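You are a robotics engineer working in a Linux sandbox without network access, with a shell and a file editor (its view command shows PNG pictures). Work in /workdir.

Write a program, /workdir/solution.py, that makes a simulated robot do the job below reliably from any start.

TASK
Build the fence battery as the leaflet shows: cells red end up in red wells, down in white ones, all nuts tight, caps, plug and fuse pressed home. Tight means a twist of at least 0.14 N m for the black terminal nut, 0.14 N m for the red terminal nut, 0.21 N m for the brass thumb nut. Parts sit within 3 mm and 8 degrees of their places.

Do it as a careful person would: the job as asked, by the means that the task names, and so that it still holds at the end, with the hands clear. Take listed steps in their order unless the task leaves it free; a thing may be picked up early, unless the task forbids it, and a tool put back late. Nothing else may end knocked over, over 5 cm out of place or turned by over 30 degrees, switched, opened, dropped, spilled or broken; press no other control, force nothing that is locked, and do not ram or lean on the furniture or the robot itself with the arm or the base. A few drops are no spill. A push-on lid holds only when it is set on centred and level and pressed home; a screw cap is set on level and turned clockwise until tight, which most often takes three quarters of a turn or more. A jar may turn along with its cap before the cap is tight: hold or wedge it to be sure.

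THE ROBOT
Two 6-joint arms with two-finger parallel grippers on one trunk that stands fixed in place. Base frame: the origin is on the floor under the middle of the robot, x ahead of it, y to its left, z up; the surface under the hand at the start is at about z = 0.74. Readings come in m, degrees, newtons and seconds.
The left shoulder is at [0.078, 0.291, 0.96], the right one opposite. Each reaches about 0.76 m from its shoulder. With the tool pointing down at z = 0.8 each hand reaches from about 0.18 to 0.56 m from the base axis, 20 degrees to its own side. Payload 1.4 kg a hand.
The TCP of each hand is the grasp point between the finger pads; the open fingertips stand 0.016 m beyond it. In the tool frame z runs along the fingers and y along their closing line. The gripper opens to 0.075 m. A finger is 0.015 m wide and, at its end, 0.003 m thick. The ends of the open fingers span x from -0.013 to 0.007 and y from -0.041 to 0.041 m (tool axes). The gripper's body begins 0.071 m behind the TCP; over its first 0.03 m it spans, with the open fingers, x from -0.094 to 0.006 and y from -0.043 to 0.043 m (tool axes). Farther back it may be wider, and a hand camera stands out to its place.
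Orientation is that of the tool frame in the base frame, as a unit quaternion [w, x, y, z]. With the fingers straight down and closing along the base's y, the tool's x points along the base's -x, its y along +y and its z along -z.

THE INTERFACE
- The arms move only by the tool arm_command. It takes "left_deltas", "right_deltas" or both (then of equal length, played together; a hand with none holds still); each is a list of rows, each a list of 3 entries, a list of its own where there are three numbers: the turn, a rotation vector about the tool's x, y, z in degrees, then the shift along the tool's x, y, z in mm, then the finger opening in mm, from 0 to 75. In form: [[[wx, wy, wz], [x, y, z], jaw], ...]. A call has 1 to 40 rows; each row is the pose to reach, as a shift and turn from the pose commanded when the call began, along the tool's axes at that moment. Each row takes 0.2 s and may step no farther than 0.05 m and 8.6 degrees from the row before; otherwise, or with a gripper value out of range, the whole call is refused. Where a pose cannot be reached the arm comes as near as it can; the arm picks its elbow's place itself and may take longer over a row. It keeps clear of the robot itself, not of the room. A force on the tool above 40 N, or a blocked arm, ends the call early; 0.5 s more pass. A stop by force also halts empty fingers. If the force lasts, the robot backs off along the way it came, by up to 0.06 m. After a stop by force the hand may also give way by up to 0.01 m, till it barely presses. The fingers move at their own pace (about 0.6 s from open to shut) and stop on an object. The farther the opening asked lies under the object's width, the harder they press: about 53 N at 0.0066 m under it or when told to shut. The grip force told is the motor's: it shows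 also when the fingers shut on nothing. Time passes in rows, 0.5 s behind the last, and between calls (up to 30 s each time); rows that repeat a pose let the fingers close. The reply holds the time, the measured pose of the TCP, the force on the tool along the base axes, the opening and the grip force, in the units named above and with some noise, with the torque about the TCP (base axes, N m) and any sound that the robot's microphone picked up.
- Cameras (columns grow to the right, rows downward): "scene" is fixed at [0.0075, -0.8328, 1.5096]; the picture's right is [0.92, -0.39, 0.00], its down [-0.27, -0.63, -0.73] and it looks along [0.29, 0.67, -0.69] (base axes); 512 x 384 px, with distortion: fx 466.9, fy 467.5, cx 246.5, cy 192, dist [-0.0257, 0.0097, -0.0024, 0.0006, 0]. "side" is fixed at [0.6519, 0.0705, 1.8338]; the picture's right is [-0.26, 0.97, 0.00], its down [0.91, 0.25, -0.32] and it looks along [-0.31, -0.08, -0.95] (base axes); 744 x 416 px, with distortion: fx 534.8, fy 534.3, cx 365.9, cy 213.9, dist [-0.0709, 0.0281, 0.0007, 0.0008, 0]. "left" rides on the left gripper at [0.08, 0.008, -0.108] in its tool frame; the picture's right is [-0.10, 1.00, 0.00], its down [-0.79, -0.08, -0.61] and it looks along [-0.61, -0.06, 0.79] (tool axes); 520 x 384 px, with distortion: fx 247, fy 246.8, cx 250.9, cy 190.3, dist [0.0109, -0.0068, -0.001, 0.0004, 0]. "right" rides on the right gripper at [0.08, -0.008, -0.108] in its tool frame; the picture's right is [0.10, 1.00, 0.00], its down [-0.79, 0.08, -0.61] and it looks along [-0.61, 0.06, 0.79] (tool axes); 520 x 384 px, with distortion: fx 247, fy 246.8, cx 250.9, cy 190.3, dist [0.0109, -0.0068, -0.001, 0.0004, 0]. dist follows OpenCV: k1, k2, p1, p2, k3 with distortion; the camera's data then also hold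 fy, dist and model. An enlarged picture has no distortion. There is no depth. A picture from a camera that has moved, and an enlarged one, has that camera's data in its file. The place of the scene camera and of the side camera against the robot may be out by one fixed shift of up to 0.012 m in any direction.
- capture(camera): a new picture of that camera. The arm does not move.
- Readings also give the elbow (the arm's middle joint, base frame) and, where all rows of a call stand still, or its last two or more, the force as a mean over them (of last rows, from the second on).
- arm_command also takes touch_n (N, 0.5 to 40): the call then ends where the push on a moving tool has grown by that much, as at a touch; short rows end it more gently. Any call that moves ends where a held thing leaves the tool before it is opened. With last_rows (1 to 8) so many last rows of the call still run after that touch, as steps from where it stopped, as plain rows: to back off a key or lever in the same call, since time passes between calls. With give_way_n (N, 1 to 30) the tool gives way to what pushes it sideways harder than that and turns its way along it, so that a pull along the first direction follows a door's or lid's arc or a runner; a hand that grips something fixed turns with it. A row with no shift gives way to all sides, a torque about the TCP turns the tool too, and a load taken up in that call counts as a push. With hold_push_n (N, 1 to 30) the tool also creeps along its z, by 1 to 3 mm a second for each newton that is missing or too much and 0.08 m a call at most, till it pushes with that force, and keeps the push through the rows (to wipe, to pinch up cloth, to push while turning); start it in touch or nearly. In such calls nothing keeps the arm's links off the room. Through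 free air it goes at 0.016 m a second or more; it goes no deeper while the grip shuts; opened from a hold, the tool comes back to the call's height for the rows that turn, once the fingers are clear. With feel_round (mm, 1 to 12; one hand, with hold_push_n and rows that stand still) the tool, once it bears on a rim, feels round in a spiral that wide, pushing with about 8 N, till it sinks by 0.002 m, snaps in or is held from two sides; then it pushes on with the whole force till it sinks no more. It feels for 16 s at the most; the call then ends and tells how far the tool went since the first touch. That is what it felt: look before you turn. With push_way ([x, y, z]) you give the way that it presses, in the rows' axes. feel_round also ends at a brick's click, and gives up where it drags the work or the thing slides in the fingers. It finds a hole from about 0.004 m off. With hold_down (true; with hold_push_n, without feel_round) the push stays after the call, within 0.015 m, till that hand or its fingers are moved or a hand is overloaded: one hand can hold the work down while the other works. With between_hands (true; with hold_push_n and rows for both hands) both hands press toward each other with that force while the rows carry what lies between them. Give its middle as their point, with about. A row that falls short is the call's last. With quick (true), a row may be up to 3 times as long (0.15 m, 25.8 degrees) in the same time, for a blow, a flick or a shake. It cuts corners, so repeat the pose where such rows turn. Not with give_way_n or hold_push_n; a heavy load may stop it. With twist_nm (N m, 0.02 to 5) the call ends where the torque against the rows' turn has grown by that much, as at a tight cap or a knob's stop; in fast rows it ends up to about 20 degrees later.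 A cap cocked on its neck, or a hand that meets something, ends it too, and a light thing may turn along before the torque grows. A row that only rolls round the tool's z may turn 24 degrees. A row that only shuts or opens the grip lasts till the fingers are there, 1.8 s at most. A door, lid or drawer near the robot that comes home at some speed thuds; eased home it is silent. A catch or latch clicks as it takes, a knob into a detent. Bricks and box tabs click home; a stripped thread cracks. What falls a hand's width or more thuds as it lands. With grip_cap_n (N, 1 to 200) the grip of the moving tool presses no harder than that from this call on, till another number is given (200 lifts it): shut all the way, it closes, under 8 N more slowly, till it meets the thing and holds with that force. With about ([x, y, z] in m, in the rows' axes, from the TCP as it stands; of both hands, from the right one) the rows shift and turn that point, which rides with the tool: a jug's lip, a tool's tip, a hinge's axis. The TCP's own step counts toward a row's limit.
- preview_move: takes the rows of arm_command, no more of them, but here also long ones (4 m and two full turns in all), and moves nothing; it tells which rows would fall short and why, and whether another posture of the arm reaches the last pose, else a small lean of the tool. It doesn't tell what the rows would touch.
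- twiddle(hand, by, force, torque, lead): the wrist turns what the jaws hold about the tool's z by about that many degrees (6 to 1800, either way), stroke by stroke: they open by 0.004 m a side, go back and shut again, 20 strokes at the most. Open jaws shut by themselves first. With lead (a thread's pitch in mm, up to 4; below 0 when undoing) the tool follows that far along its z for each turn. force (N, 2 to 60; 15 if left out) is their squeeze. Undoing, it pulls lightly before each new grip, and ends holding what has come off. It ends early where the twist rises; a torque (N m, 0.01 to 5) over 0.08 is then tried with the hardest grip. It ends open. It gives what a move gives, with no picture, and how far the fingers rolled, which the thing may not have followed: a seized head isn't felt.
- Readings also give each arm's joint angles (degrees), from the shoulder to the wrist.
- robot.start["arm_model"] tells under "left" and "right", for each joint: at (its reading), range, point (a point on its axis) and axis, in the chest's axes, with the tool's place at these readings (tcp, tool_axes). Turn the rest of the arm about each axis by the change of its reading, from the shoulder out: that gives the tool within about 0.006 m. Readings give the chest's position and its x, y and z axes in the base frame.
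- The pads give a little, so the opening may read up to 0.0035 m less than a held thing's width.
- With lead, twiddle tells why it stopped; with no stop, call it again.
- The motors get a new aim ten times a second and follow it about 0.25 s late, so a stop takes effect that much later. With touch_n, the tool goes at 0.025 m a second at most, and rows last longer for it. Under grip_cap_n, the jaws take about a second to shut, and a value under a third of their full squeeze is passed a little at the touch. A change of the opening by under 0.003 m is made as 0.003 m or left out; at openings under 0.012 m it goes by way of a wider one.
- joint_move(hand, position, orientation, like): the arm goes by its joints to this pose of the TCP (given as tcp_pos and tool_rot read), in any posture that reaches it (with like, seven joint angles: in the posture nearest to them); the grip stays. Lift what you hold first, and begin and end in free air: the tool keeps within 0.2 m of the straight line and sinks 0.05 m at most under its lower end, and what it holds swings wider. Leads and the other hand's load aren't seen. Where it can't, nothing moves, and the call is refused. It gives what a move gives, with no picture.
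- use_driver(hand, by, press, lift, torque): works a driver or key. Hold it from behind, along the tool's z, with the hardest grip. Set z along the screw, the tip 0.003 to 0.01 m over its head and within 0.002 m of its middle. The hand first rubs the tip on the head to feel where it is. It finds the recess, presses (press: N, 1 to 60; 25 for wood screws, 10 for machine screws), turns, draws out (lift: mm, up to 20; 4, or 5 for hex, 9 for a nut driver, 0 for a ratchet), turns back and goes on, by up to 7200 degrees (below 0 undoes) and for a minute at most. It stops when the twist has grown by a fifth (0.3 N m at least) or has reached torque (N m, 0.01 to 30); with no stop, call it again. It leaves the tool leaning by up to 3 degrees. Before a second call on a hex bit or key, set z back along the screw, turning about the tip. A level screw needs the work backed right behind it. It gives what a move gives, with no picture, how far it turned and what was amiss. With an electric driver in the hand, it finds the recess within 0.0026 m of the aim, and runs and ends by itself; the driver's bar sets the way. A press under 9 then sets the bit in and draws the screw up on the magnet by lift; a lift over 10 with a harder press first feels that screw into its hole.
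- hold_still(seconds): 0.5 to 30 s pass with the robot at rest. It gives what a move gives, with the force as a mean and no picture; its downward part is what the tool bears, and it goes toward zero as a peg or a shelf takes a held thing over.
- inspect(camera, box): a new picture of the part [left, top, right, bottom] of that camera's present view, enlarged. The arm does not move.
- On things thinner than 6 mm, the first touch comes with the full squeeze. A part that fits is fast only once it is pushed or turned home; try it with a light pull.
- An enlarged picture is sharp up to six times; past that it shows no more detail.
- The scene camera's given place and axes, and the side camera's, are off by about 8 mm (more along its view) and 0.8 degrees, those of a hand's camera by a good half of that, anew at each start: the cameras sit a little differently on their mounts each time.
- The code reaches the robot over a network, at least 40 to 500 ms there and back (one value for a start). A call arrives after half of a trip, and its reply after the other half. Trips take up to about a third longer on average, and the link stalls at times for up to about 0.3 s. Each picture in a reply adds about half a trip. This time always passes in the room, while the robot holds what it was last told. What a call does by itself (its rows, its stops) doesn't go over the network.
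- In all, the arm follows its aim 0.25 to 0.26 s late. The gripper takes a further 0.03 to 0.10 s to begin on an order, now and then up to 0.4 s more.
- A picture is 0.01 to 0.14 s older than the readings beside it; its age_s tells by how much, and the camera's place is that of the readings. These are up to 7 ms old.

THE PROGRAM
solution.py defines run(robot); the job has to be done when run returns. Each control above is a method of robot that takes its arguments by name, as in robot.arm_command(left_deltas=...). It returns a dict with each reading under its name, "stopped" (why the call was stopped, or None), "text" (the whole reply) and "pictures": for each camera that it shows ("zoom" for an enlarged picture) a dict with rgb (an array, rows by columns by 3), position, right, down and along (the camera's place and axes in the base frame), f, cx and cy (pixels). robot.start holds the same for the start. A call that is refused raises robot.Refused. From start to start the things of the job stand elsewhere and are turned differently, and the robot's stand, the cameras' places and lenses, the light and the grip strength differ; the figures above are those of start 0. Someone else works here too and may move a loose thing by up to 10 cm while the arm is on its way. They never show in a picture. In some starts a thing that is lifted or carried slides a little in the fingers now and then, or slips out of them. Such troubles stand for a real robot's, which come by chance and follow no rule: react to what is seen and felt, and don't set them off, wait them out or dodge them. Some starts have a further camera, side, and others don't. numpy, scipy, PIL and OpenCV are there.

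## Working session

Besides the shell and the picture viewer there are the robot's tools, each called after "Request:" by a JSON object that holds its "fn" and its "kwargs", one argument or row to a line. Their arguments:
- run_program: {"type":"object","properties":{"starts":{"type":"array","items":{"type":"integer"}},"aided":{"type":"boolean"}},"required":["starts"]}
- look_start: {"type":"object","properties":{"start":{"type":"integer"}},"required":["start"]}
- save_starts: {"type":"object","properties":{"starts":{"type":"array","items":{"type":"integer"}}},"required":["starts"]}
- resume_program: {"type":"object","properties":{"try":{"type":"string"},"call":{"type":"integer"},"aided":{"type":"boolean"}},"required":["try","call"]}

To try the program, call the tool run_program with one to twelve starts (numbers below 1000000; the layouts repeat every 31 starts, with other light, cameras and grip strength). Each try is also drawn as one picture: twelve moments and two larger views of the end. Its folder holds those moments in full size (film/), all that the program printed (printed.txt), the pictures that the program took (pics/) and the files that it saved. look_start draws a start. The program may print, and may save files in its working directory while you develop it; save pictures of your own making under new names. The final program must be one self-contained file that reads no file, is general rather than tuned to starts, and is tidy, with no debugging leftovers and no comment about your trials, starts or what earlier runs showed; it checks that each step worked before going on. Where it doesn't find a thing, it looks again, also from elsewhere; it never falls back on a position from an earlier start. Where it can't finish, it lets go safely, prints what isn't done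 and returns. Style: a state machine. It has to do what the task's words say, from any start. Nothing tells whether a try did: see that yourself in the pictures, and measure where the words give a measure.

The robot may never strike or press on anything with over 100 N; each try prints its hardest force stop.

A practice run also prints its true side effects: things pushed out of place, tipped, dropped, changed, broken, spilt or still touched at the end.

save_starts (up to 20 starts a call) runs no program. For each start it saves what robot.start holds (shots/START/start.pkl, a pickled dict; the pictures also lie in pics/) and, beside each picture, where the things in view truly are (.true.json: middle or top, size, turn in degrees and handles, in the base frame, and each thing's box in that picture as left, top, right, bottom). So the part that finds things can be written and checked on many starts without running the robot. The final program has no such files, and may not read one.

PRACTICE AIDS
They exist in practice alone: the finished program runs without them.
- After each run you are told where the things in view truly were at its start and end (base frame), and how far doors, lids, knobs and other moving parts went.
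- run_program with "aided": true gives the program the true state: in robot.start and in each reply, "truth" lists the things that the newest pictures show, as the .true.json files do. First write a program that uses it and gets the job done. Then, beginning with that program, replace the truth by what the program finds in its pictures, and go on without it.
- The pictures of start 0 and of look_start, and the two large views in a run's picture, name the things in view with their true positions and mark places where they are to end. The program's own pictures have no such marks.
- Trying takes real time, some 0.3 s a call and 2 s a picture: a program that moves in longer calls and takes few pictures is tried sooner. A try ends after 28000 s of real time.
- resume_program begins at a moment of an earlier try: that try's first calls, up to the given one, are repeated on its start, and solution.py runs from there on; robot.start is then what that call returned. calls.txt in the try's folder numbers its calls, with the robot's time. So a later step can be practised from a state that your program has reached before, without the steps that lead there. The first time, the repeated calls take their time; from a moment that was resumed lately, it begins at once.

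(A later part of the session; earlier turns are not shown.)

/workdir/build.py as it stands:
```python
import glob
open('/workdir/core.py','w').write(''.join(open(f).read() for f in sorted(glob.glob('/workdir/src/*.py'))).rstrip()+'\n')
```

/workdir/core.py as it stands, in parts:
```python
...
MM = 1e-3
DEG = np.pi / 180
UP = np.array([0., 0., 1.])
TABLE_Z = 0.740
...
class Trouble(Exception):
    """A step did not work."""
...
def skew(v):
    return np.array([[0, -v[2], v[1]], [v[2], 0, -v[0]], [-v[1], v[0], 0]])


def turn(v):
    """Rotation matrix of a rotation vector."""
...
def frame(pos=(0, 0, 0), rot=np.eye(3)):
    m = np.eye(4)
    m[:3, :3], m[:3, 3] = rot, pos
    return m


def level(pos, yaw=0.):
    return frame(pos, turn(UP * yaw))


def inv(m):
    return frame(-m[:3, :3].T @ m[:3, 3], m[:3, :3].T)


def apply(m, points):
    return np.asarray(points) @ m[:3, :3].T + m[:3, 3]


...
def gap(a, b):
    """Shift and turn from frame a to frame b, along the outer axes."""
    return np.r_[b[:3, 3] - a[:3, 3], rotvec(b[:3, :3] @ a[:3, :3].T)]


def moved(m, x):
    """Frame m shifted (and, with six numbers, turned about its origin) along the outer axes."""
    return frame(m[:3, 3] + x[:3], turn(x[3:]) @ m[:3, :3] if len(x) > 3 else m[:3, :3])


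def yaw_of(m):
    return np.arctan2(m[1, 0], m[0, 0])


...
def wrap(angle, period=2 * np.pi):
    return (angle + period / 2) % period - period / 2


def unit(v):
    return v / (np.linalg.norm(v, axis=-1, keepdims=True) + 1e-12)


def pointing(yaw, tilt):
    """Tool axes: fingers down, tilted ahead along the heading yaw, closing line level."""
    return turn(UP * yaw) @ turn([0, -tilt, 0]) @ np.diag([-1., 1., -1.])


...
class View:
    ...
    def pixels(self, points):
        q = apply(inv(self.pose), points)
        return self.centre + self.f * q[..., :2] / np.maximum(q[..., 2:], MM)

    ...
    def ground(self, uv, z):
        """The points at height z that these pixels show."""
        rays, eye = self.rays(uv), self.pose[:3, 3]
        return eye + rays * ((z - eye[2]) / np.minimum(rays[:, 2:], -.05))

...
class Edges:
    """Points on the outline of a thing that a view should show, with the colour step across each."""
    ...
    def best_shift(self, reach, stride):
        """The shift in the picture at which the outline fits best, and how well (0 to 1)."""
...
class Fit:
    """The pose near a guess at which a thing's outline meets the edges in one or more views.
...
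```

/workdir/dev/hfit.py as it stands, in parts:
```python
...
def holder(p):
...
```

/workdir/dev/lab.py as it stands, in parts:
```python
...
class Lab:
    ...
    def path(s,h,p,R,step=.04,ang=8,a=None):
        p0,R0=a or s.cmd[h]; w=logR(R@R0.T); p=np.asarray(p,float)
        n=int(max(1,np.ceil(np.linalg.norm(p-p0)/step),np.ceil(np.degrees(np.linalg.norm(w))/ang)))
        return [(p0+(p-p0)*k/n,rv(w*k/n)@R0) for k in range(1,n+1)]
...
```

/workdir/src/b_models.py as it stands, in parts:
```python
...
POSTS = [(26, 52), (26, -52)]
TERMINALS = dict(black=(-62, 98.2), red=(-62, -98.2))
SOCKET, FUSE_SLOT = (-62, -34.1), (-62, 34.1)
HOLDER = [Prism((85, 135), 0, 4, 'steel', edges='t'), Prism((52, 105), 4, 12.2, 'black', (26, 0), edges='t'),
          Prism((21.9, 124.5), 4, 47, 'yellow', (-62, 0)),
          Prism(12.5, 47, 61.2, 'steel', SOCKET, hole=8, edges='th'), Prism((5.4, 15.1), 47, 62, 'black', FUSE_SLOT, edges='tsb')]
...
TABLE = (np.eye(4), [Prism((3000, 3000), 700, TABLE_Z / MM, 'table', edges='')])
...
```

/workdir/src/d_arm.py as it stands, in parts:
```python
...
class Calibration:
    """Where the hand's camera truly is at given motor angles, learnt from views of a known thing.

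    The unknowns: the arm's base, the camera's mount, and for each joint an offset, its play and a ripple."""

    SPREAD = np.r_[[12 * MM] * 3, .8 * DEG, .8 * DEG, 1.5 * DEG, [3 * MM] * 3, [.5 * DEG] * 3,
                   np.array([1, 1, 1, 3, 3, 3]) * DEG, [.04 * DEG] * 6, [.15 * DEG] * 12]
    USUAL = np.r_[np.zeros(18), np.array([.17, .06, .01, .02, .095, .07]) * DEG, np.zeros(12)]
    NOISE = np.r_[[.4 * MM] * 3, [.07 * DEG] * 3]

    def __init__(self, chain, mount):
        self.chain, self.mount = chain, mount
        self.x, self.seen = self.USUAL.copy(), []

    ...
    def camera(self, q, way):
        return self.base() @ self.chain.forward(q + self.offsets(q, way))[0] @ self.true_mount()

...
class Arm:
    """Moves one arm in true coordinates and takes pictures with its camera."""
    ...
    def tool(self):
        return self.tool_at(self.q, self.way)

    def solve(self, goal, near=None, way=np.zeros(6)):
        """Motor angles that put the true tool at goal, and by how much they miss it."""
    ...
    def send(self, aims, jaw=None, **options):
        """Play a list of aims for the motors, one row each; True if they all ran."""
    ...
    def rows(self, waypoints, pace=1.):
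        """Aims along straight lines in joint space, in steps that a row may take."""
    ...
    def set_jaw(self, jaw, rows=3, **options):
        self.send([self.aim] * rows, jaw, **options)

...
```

View /workdir/v/a.png

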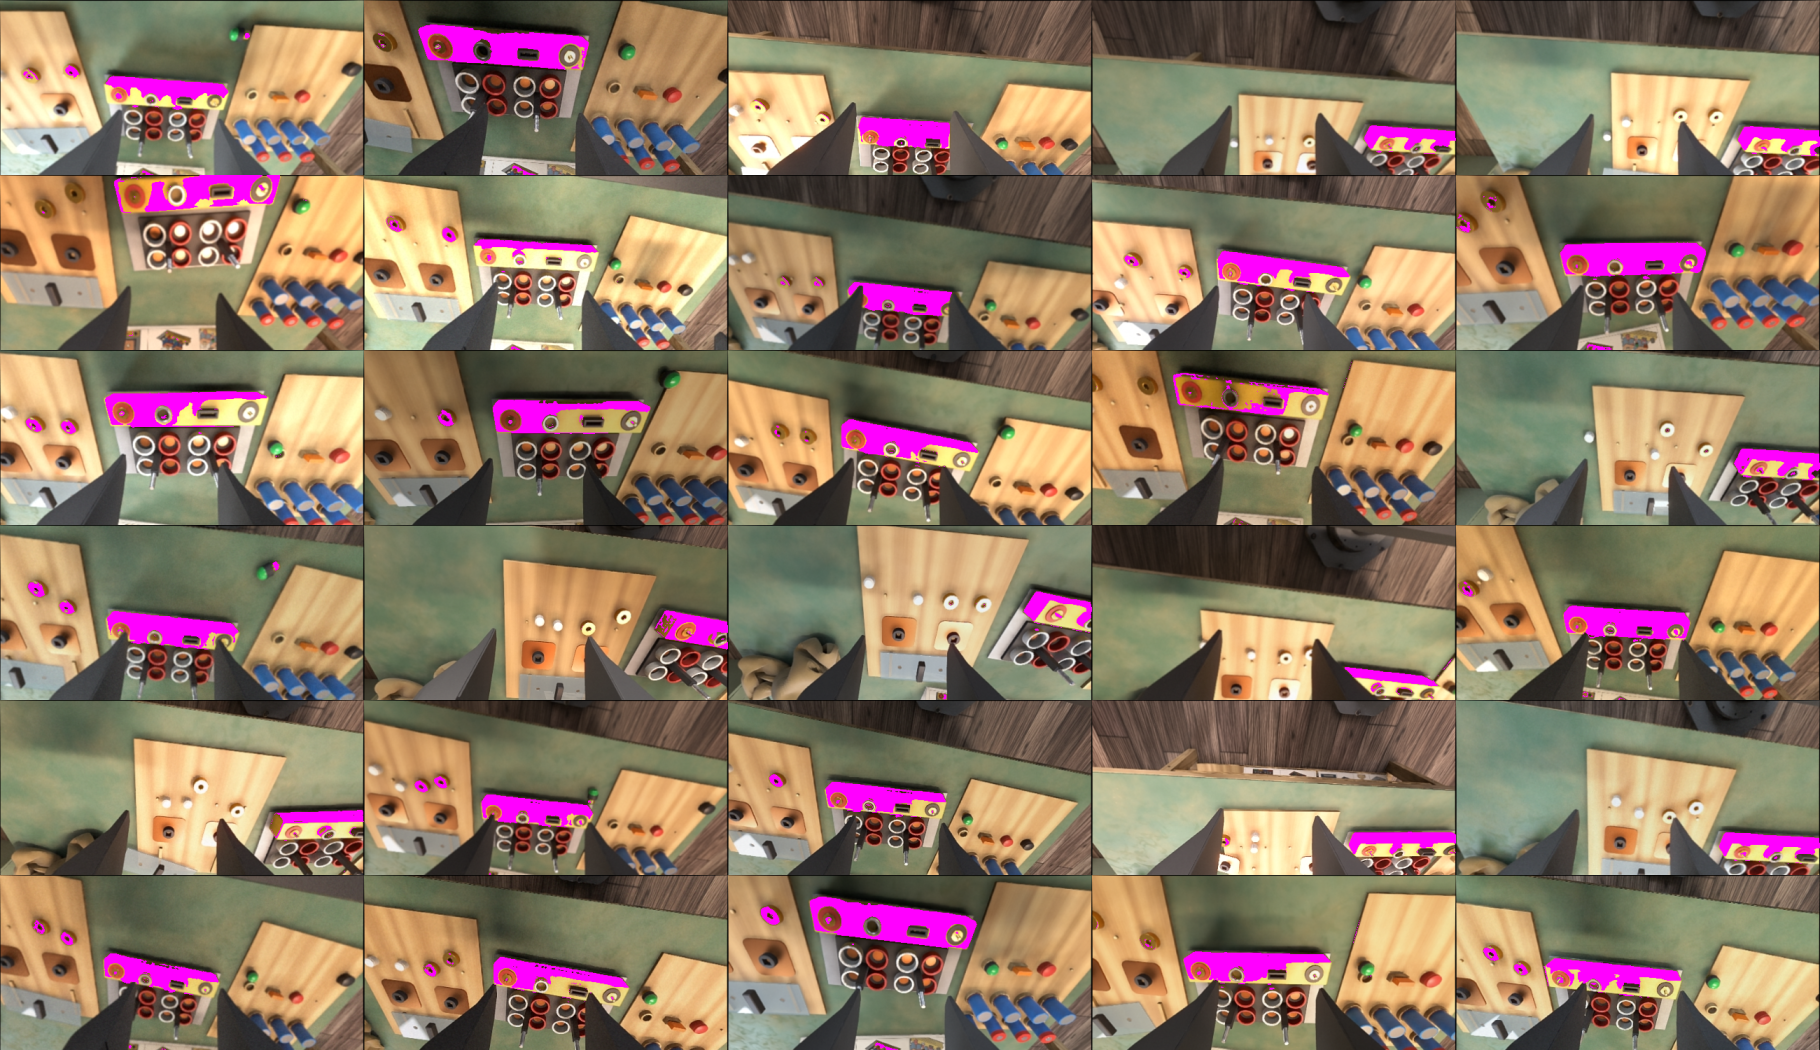

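```bash
cd /workdir; sed -i 's/SPREAD = np.r_\[\[12 \* MM\] \* 3, .8 \* DEG, .8 \* DEG, 1.5 \* DEG,/SPREAD = np.r_[30 * MM, 30 * MM, 10 * MM, .8 * DEG, .8 * DEG, 4 * DEG,/' src/d_arm.py
cat > src/e_find.py <<'E'

# ---------------------------------------------------------------- finding things

def blobs(mask, least):
    """The pixel coordinates of each patch in a mask, the largest first."""
    count, labels, stats, _ = cv2.connectedComponentsWithStats(mask.astype(np.uint8))
    order = sorted(range(1, count), key=lambda k: -stats[k, cv2.CC_STAT_AREA])
    return [np.argwhere(labels == k)[:, ::-1].astype(float) for k in order if stats[k, cv2.CC_STAT_AREA] >= least]


def slide(view, pose, shift):
    """A pose moved on its own level so that it shows that many pixels away."""
    return moved(pose, view.ground(view.pixels(pose[:3, 3]) + shift, pose[2, 3])[0] - pose[:3, 3])


def spot_holder(view):
    """The holder as this view shows it, found by its yellow rail with no guess; None if it isn't there."""
    r, g, b = view.smooth.transpose(2, 0, 1)
    yellow = cv2.morphologyEx(((b < .5 * g) & (g > .66 * r) & (g < 1.1 * r) & (r > 60)).astype(np.uint8),
                              cv2.MORPH_CLOSE, np.ones((7, 7), np.uint8))
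    found = []
    for patch in blobs(yellow, 300)[:3]:
        points = view.ground(patch, TABLE_Z + .035)
        corners = cv2.boxPoints(cv2.minAreaRect(points[:, :2].astype(np.float32)))
        long_side = max(corners[1] - corners[0], corners[2] - corners[1], key=np.linalg.norm)
        yaw = wrap(np.arctan2(long_side[1], long_side[0]) - np.pi / 2, np.pi)
        tries = []
        for extra in np.array([-6, 0, 6]) * DEG:
            guess = level([*corners.mean(0), TABLE_Z], yaw + extra) @ frame([.068, 0, 0])
            shift, score = Edges(view, guess, HOLDER, [TABLE], 5 * MM).best_shift(36, 3)
            tries.append((score, slide(view, guess, shift)))
        for _, guess in sorted(tries, key=lambda t: -t[0])[:2]:
            found.append(Fit([view], guess, HOLDER, [], [.03] * 3 + [.08] * 3, (16, 10, 7, 5, 3)))
        if max(f.score for f in found) > .68:
            break
    best = max(found, key=lambda f: f.score, default=None)
    return best if best and best.score > .6 and best.count > 300 else None

E
cat > src/f_job.py <<'E'

# ---------------------------------------------------------------- the job

class Bench:
    """What is known of the table, and the arms that work on it."""

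    def __init__(self, robot):
        self.robot = robot
        self.left, self.right = Arm(robot, 'left'), Arm(robot, 'right')
        self.holder = None
        self.parts = []

    def scene(self, but=None):
        return [TABLE] + [(p.pose, p.solids) for p in self.parts if p is not but and p.pose is not None]

    def fly(self, arm, goal, jaw=None):
        q, _ = arm.solve(goal)
        arm.send(arm.rows([q]) + [q] * 2, jaw)

    def park(self, arm):
        self.fly(arm, frame([.24, arm.sign * .44, .97], pointing(arm.sign * 20 * DEG, 5 * DEG)))

    def learn_from(self, arm, view, fit):
        """Tell the arm's calibration where this fit of the holder puts its camera."""
        pose = self.holder @ inv(fit.pose) @ view.pose
        lever = np.eye(6)
        lever[:3, 3:] = -skew(pose[:3, 3] - self.holder[:3, 3])
        lever = lever @ np.kron(np.eye(2), self.holder[:3, :3])
        arm.calibration.learn(view.q, view.way, pose, 6 * lever @ np.linalg.inv(fit.info + np.eye(6)) @ lever.T)
        view.pose = pose

    def gaze(self, arm, target, heading, tilt, roll, far):
        """A tool pose from which the camera sees the target clear of the fingers; None if there is none."""
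        bearing = target - arm.chain.points[0]
        rot = pointing(np.arctan2(bearing[1], bearing[0]) + heading * DEG, tilt * DEG) @ turn([roll * DEG, 0, 0])
        pos = target - rot @ (unit(np.array([-.33, 0, .94])) * far + arm.mount[:3, 3])
        pos[2] = max(pos[2], .915)
        q, miss = arm.solve(frame(pos, rot), arm.chain.zero)
        free = np.minimum(q - arm.chain.low, arm.chain.high - q).min()
        return frame(pos, rot) if miss < .2 * MM and free > 4 * DEG and pos[0] > .22 else None

    def find_holder(self):
        arm = self.right
        for pos, yaw, tilt in (((.32, -.12, .98), 0, 18), ((.28, -.2, .97), 0, 3), ((.42, -.08, .98), 0, 25),
                               ((.32, -.02, .97), 0, 12), ((.34, -.3, .98), 0, 20)):
            self.fly(arm, frame(pos, pointing(yaw * DEG, tilt * DEG)))
            view = arm.look()
            fit = spot_holder(view)
            if fit:
                tcp = frame(arm.tool()[:3, 3])
                upright = tcp @ frame(rot=turn(np.cross(fit.pose[:3, 2], UP))) @ inv(tcp) @ fit.pose
                self.holder = level([*upright[:2, 3], TABLE_Z], yaw_of(upright))
                self.learn_from(arm, view, fit)
                return
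        raise Trouble('the cell holder was not found')

    def calibrate(self, arm):
        target = apply(self.holder, [-.01, 0, .03])
        for heading, tilt, roll, far in ((0, 20, 0, .33), (35, 30, -6, .3), (60, 8, 6, .27), (20, 0, -6, .26), (0, 36, 6, .28),
                                         (-25, 5, 6, .3), (-60, 10, -6, .27), (-40, 30, 0, .3), (0, 12, 0, .23)):
            goals = (self.gaze(arm, target, heading, tilt + more, roll, far + more * .002) for more in range(0, 40, 6))
            goal = next((g for g in goals if g is not None), None)
            if goal is None:
                continue
            self.fly(arm, goal)
            view = arm.look(apply(self.holder, CORNERS * 1.15) if arm.calibration.seen else None)
            fit = Fit([view], self.holder, HOLDER, [], [.01] * 3 + [.03] * 3, (14, 8, 5, 3)) if arm.calibration.seen else None
            if not fit or fit.score < .62:
                fit = spot_holder(view)
            if fit:
                self.learn_from(arm, view, fit)
        if len(arm.calibration.seen) < 4:
            raise Trouble(f'the {arm.side} camera saw too little of the holder')

E
cat >> src/b_models.py <<'E'

CORNERS = np.array([(x, y, z) for x in (-85, 85) for y in (-135, 135) for z in (0, 50)]) * MM

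E
cat > dev/rec.py <<'E'
"""dev wrapper: logs views, fits and calls"""
import sys,pickle,time; sys.path[:0]=['/workdir','/workdir/dev']
import core; from core import *
np.set_printoptions(precision=2,suppress=True,linewidth=200)
LOG=open('log.txt','w'); VIEWS=[]
def log(*a): print(*a,file=LOG,flush=True)
def v6(x): return np.r_[x[:3]*1000,x[3:]/DEG]
_look=Arm.look
def look(s,*a,**k):
    v=_look(s,*a,**k); v.n=len(VIEWS); v.side=s.side; v.opening=s.opening; v.tic=s.tool_in_camera; VIEWS.append(v); return v
Arm.look=look
_learn=Bench.learn_from
def learn(s,arm,view,fit):
    p=view.pose; _learn(s,arm,view,fit); log('  learn',view.n,arm.side,'score %.2f n %d'%(fit.score,fit.count),v6(gap(p@arm.tool_in_camera,view.pose@arm.tool_in_camera)))
Bench.learn_from=learn
def dump(b,**extra):
    for v in VIEWS: v.smooth=None
    pickle.dump(dict(views=VIEWS,holder=b.holder,cal={a.side:a.calibration for a in(b.left,b.right)},**extra),open('data.pkl','wb'))
E
cat > solution.py <<'E'
import sys; sys.path[:0]=['/workdir/dev']
from rec import *
def run(robot):
    b=Bench(robot); truth=robot.start['truth']; th=[t for t in truth if t['name']=='cell holder'][0]
    b.park(b.left); b.find_holder(); b.calibrate(b.right)
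    W=b.holder@inv(level([*th['centre'][:2],.74],(th['yaw']+90)*DEG)); log('world',v6(gap(np.eye(4),W)))
    cube=np.array([(x,y,z) for x in(-1,1) for y in(-1,1) for z in(-1,1)])
    def shots(arm,tag,p,size,views,far=.17,zmin=.83):
        for hd,tilt in views:
            bearing=p-arm.chain.points[0]; rot=pointing(np.arctan2(bearing[1],bearing[0])+hd*DEG,tilt*DEG)
            for f in np.arange(far,.4,.01):
                pos=p-rot@(unit(np.array([-.4,0,.92]))*f+arm.mount[:3,3])
                if pos[2]>zmin: break
            g=frame(pos,rot)
            if arm.solve(g)[1]>1e-3: log('skip',tag,hd,tilt); continue
            t=arm.tool(); 
            if np.linalg.norm(t[:2,3]-pos[:2])>.09: b.fly(arm,moved(t,UP*max(0,.92-t[2,3]))); b.fly(arm,moved(g,UP*max(0,.92-pos[2])))
            b.fly(arm,g); v=arm.look(p+cube*size); v.tag=tag; v.target=p
        b.fly(arm,moved(arm.tool(),UP*max(0,.9-arm.tool()[2,3])))
    def fingers(arm):
        b.fly(arm,frame([.3,arm.sign*.3,.95],pointing(0,0)))
        for jaw in(75,40,14):
            arm.set_jaw(jaw,4); v=arm.look(apply(arm.tool(),np.array([(x,y,z) for x in(-.013,.007) for y in(-jaw/2e3-.008,jaw/2e3+.008) for z in(-.015,.024)]))); v.tag='finger'
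        arm.set_jaw(75)
    at=lambda n,i=0:apply(W,[t for t in truth if t['name']==n][i]['centre'])
    V=[(0,5),(50,20),(-50,20),(0,35)]
    a=b.right
    for i,at_ in enumerate((TERMINALS['red'],SOCKET,FUSE_SLOT)): shots(a,'rail%d'%i,apply(b.holder,np.r_[at_,58]*MM),.018,V[:3],zmin=.89)
    shots(a,'post',apply(b.holder,np.r_[POSTS[1],108]*MM),.024,V[:3],zmin=.9); shots(a,'well',apply(b.holder,np.r_[2,-76,25]*MM),.025,V[:2],zmin=.9)
    shots(a,'nut',at('brass thumb nut'),.018,V); shots(a,'cap',at('white stud cap'),.016,V); shots(a,'plate',at('copper link plate'),.04,V); shots(a,'guard',at('clear terminal guard'),.08,V,.25)
    fingers(a); b.park(a); a=b.left; b.calibrate(a)
    r=at('red terminal nut')
    shots(a,'rednut',r,.018,V,zmin=.85); shots(a,'fuse',r+[0,-.062,.008],.022,V,zmin=.85); shots(a,'plug',r+[0,-.124,.008],.024,V,zmin=.85); shots(a,'blacknut',at('black terminal nut'),.018,V,zmin=.85)
    shots(a,'cells',(at('lithium cell',0)+at('lithium cell',1))/2,.05,V,zmin=.88)
    fingers(a); dump(b,W=W,truth=truth)
E
python3 build.py
```

```text
(no output)
```

Request:
{"fn": "run_program", "kwargs": {
  "starts": [9],
  "aided": true
}}

```text
start 9: the program ran to its end; ended at 333 s after 206 calls; force stops 0; side effects: none; picture: runs/010_start9/film.png
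truly, at the start (base frame, m): cell holder middle [0.421, -0.069, 0.806], turned -89.0 degrees; lithium cell middle [0.493, 0.124, 0.784], turned -90.0 degrees; lithium cell middle [0.428, 0.124, 0.784], turned 90.0 degrees; lithium cell middle [0.493, 0.186, 0.784], turned -90.0 degrees; lithium cell middle [0.428, 0.186, 0.784], turned 90.0 degrees; lithium cell middle [0.493, 0.248, 0.784], turned -90.0 degrees; lithium cell middle [0.428, 0.248, 0.784], turned 90.0 degrees; lithium cell middle [0.493, 0.31, 0.784], turned -90.0 degrees; lithium cell middle [0.428, 0.31, 0.784], turned 90.0 degrees; copper link plate middle [0.382, -0.31, 0.757], turned -88.0 degrees; copper link plate middle [0.387, -0.43, 0.757], turned -88.0 degrees; clear terminal guard middle [0.479, -0.366, 0.769], turned -88.0 degrees; black terminal nut middle [0.274, 0.331, 0.759], turned -143.0 degrees; red terminal nut middle [0.343, 0.248, 0.759], turned -90.0 degrees; brass thumb nut middle [0.273, -0.283, 0.756], turned -33.0 degrees; white stud cap middle [0.282, -0.522, 0.749], turned -178.0 degrees
truly, at the end (base frame, m): cell holder middle [0.421, -0.069, 0.806], turned -89.0 degrees; lithium cell middle [0.667, 0.077, 0.756], turned -2.0 degrees; lithium cell middle [0.429, 0.118, 0.786], turned 91.0 degrees; lithium cell middle [0.493, 0.186, 0.784], turned -90.0 degrees; lithium cell middle [0.428, 0.186, 0.784], turned 90.0 degrees; lithium cell middle [0.493, 0.248, 0.784], turned -90.0 degrees; lithium cell middle [0.428, 0.248, 0.784], turned 90.0 degrees; lithium cell middle [0.493, 0.31, 0.784], turned -90.0 degrees; lithium cell middle [0.428, 0.31, 0.784], turned 90.0 degrees; copper link plate middle [0.382, -0.31, 0.757], turned -88.0 degrees; copper link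 plate middle [0.387, -0.43, 0.757], turned -88.0 degrees; clear terminal guard middle [0.479, -0.366, 0.769], turned -88.0 degrees; black terminal nut middle [0.274, 0.252, 0.759], turned -142.0 degrees; red terminal nut middle [0.345, 0.248, 0.759], turned -92.0 degrees; brass thumb nut middle [0.273, -0.283, 0.756], turned -33.0 degrees; white stud cap middle [0.282, -0.522, 0.749], turned -178.0 degrees
```

```bash
cd /workdir; cat runs/010*/log.txt; ls runs/010*/pics | wc -l
```

```text
  learn 0 right score 0.80 n 937 [-0.04 -0.1   1.7   6.1  -2.37 -0.  ]
  learn 1 right score 0.78 n 1053 [-1.58 -0.18 -1.44 -0.13  0.57 -0.02]
  learn 2 right score 0.73 n 838 [ 0.79  1.29 -0.3  -0.6   0.57  0.03]
  learn 3 right score 0.76 n 815 [-2.42  0.18 -1.25 -0.02 -0.    0.11]
  learn 4 right score 0.75 n 890 [-0.03 -0.34 -0.3   0.12 -0.3  -0.15]
  learn 5 right score 0.74 n 965 [ 0.96 -0.76 -0.09 -0.17  0.17  0.09]
  learn 6 right score 0.79 n 1034 [-0.11  0.53  0.45  0.01  0.01 -0.02]
  learn 7 right score 0.80 n 982 [ 0.2   0.74  0.41 -0.24 -0.14 -0.1 ]
  learn 8 right score 0.78 n 1013 [-0.07 -0.1   0.39 -0.17 -0.    0.11]
  learn 9 right score 0.78 n 904 [ 0.38 -0.79  0.15 -0.01  0.01 -0.12]
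world [ -3.23 -34.27   0.     0.     0.     3.85]
  learn 43 left score 0.82 n 847 [ -0.   -10.69  -8.75   0.68   0.98   2.01]
  learn 44 left score 0.78 n 1012 [ 4.63  3.8  -1.91  1.74  0.74  0.47]
  learn 45 left score 0.79 n 961 [ 0.91  2.79 -0.94  0.11 -0.27  0.41]
  learn 46 left score 0.79 n 1019 [ 0.71  0.56  0.06 -0.08 -0.1  -0.01]
  learn 47 left score 0.73 n 972 [ 0.33  0.58 -0.12  0.07  0.12  0.23]
  learn 48 left score 0.74 n 1098 [ 1.17  0.58 -0.03  0.03 -0.17 -0.09]
  learn 49 left score 0.77 n 1044 [ 1.79 -0.07  0.39  0.11 -0.14  0.04]
  learn 50 left score 0.73 n 1033 [ 0.51  0.14 -0.17  0.04  0.1  -0.01]
  learn 51 left score 0.77 n 754 [-0.16 -0.24 -0.18  0.09 -0.21  0.15]
158
```

```bash
cd /workdir && ls && wc -l src/*.py dev/*.py && cat build.py && cat solution.py
```

```text
__pycache__
build.py
core.py
dev
pics
runs
sheet.py
sheet2.py
shots
showtruth.py
solution.py
src
start0
v
  216 src/a_geom.py
   28 src/b_models.py
  127 src/c_vision.py
  200 src/d_arm.py
   38 src/e_find.py
   74 src/f_job.py
   45 dev/ba.py
   40 dev/err.py
   42 dev/hfit.py
   33 dev/kin.py
   34 dev/lab.py
   15 dev/mont.py
   11 dev/o1.py
   22 dev/reach.py
   18 dev/rec.py
   10 dev/t_find.py
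  135 dev/vis.py
 1088 total
import glob
open('/workdir/core.py','w').write(''.join(open(f).read() for f in sorted(glob.glob('/workdir/src/*.py'))).rstrip()+'\n')
import sys; sys.path[:0]=['/workdir/dev']
from rec import *
def run(robot):
    b=Bench(robot); truth=robot.start['truth']; th=[t for t in truth if t['name']=='cell holder'][0]
    b.park(b.left); b.find_holder(); b.calibrate(b.right)
    W=b.holder@inv(level([*th['centre'][:2],.74],(th['yaw']+90)*DEG)); log('world',v6(gap(np.eye(4),W)))
    cube=np.array([(x,y,z) for x in(-1,1) for y in(-1,1) for z in(-1,1)])
    def shots(arm,tag,p,size,views,far=.17,zmin=.83):
        for hd,tilt in views:
            bearing=p-arm.chain.points[0]; rot=pointing(np.arctan2(bearing[1],bearing[0])+hd*DEG,tilt*DEG)
            for f in np.arange(far,.4,.01):
                pos=p-rot@(unit(np.array([-.4,0,.92]))*f+arm.mount[:3,3])
                if pos[2]>zmin: break
            g=frame(pos,rot)
            if arm.solve(g)[1]>1e-3: log('skip',tag,hd,tilt); continue
            t=arm.tool(); 
            if np.linalg.norm(t[:2,3]-pos[:2])>.09: b.fly(arm,moved(t,UP*max(0,.92-t[2,3]))); b.fly(arm,moved(g,UP*max(0,.92-pos[2])))
            b.fly(arm,g); v=arm.look(p+cube*size); v.tag=tag; v.target=p
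        b.fly(arm,moved(arm.tool(),UP*max(0,.9-arm.tool()[2,3])))
    def fingers(arm):
        b.fly(arm,frame([.3,arm.sign*.3,.95],pointing(0,0)))
        for jaw in(75,40,14):
            arm.set_jaw(jaw,4); v=arm.look(apply(arm.tool(),np.array([(x,y,z) for x in(-.013,.007) for y in(-jaw/2e3-.008,jaw/2e3+.008) for z in(-.015,.024)]))); v.tag='finger'
        arm.set_jaw(75)
    at=lambda n,i=0:apply(W,[t for t in truth if t['name']==n][i]['centre'])
    V=[(0,5),(50,20),(-50,20),(0,35)]
    a=b.right
    for i,at_ in enumerate((TERMINALS['red'],SOCKET,FUSE_SLOT)): shots(a,'rail%d'%i,apply(b.holder,np.r_[at_,58]*MM),.018,V[:3],zmin=.89)
    shots(a,'post',apply(b.holder,np.r_[POSTS[1],108]*MM),.024,V[:3],zmin=.9); shots(a,'well',apply(b.holder,np.r_[2,-76,25]*MM),.025,V[:2],zmin=.9)
    shots(a,'nut',at('brass thumb nut'),.018,V); shots(a,'cap',at('white stud cap'),.016,V); shots(a,'plate',at('copper link plate'),.04,V); shots(a,'guard',at('clear terminal guard'),.08,V,.25)
    fingers(a); b.park(a); a=b.left; b.calibrate(a)
    r=at('red terminal nut')
    shots(a,'rednut',r,.018,V,zmin=.85); shots(a,'fuse',r+[0,-.062,.008],.022,V,zmin=.85); shots(a,'plug',r+[0,-.124,.008],.024,V,zmin=.85); shots(a,'blacknut',at('black terminal nut'),.018,V,zmin=.85)
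    shots(a,'cells',(at('lithium cell',0)+at('lithium cell',1))/2,.05,V,zmin=.88)
    fingers(a); dump(b,W=W,truth=truth)
```

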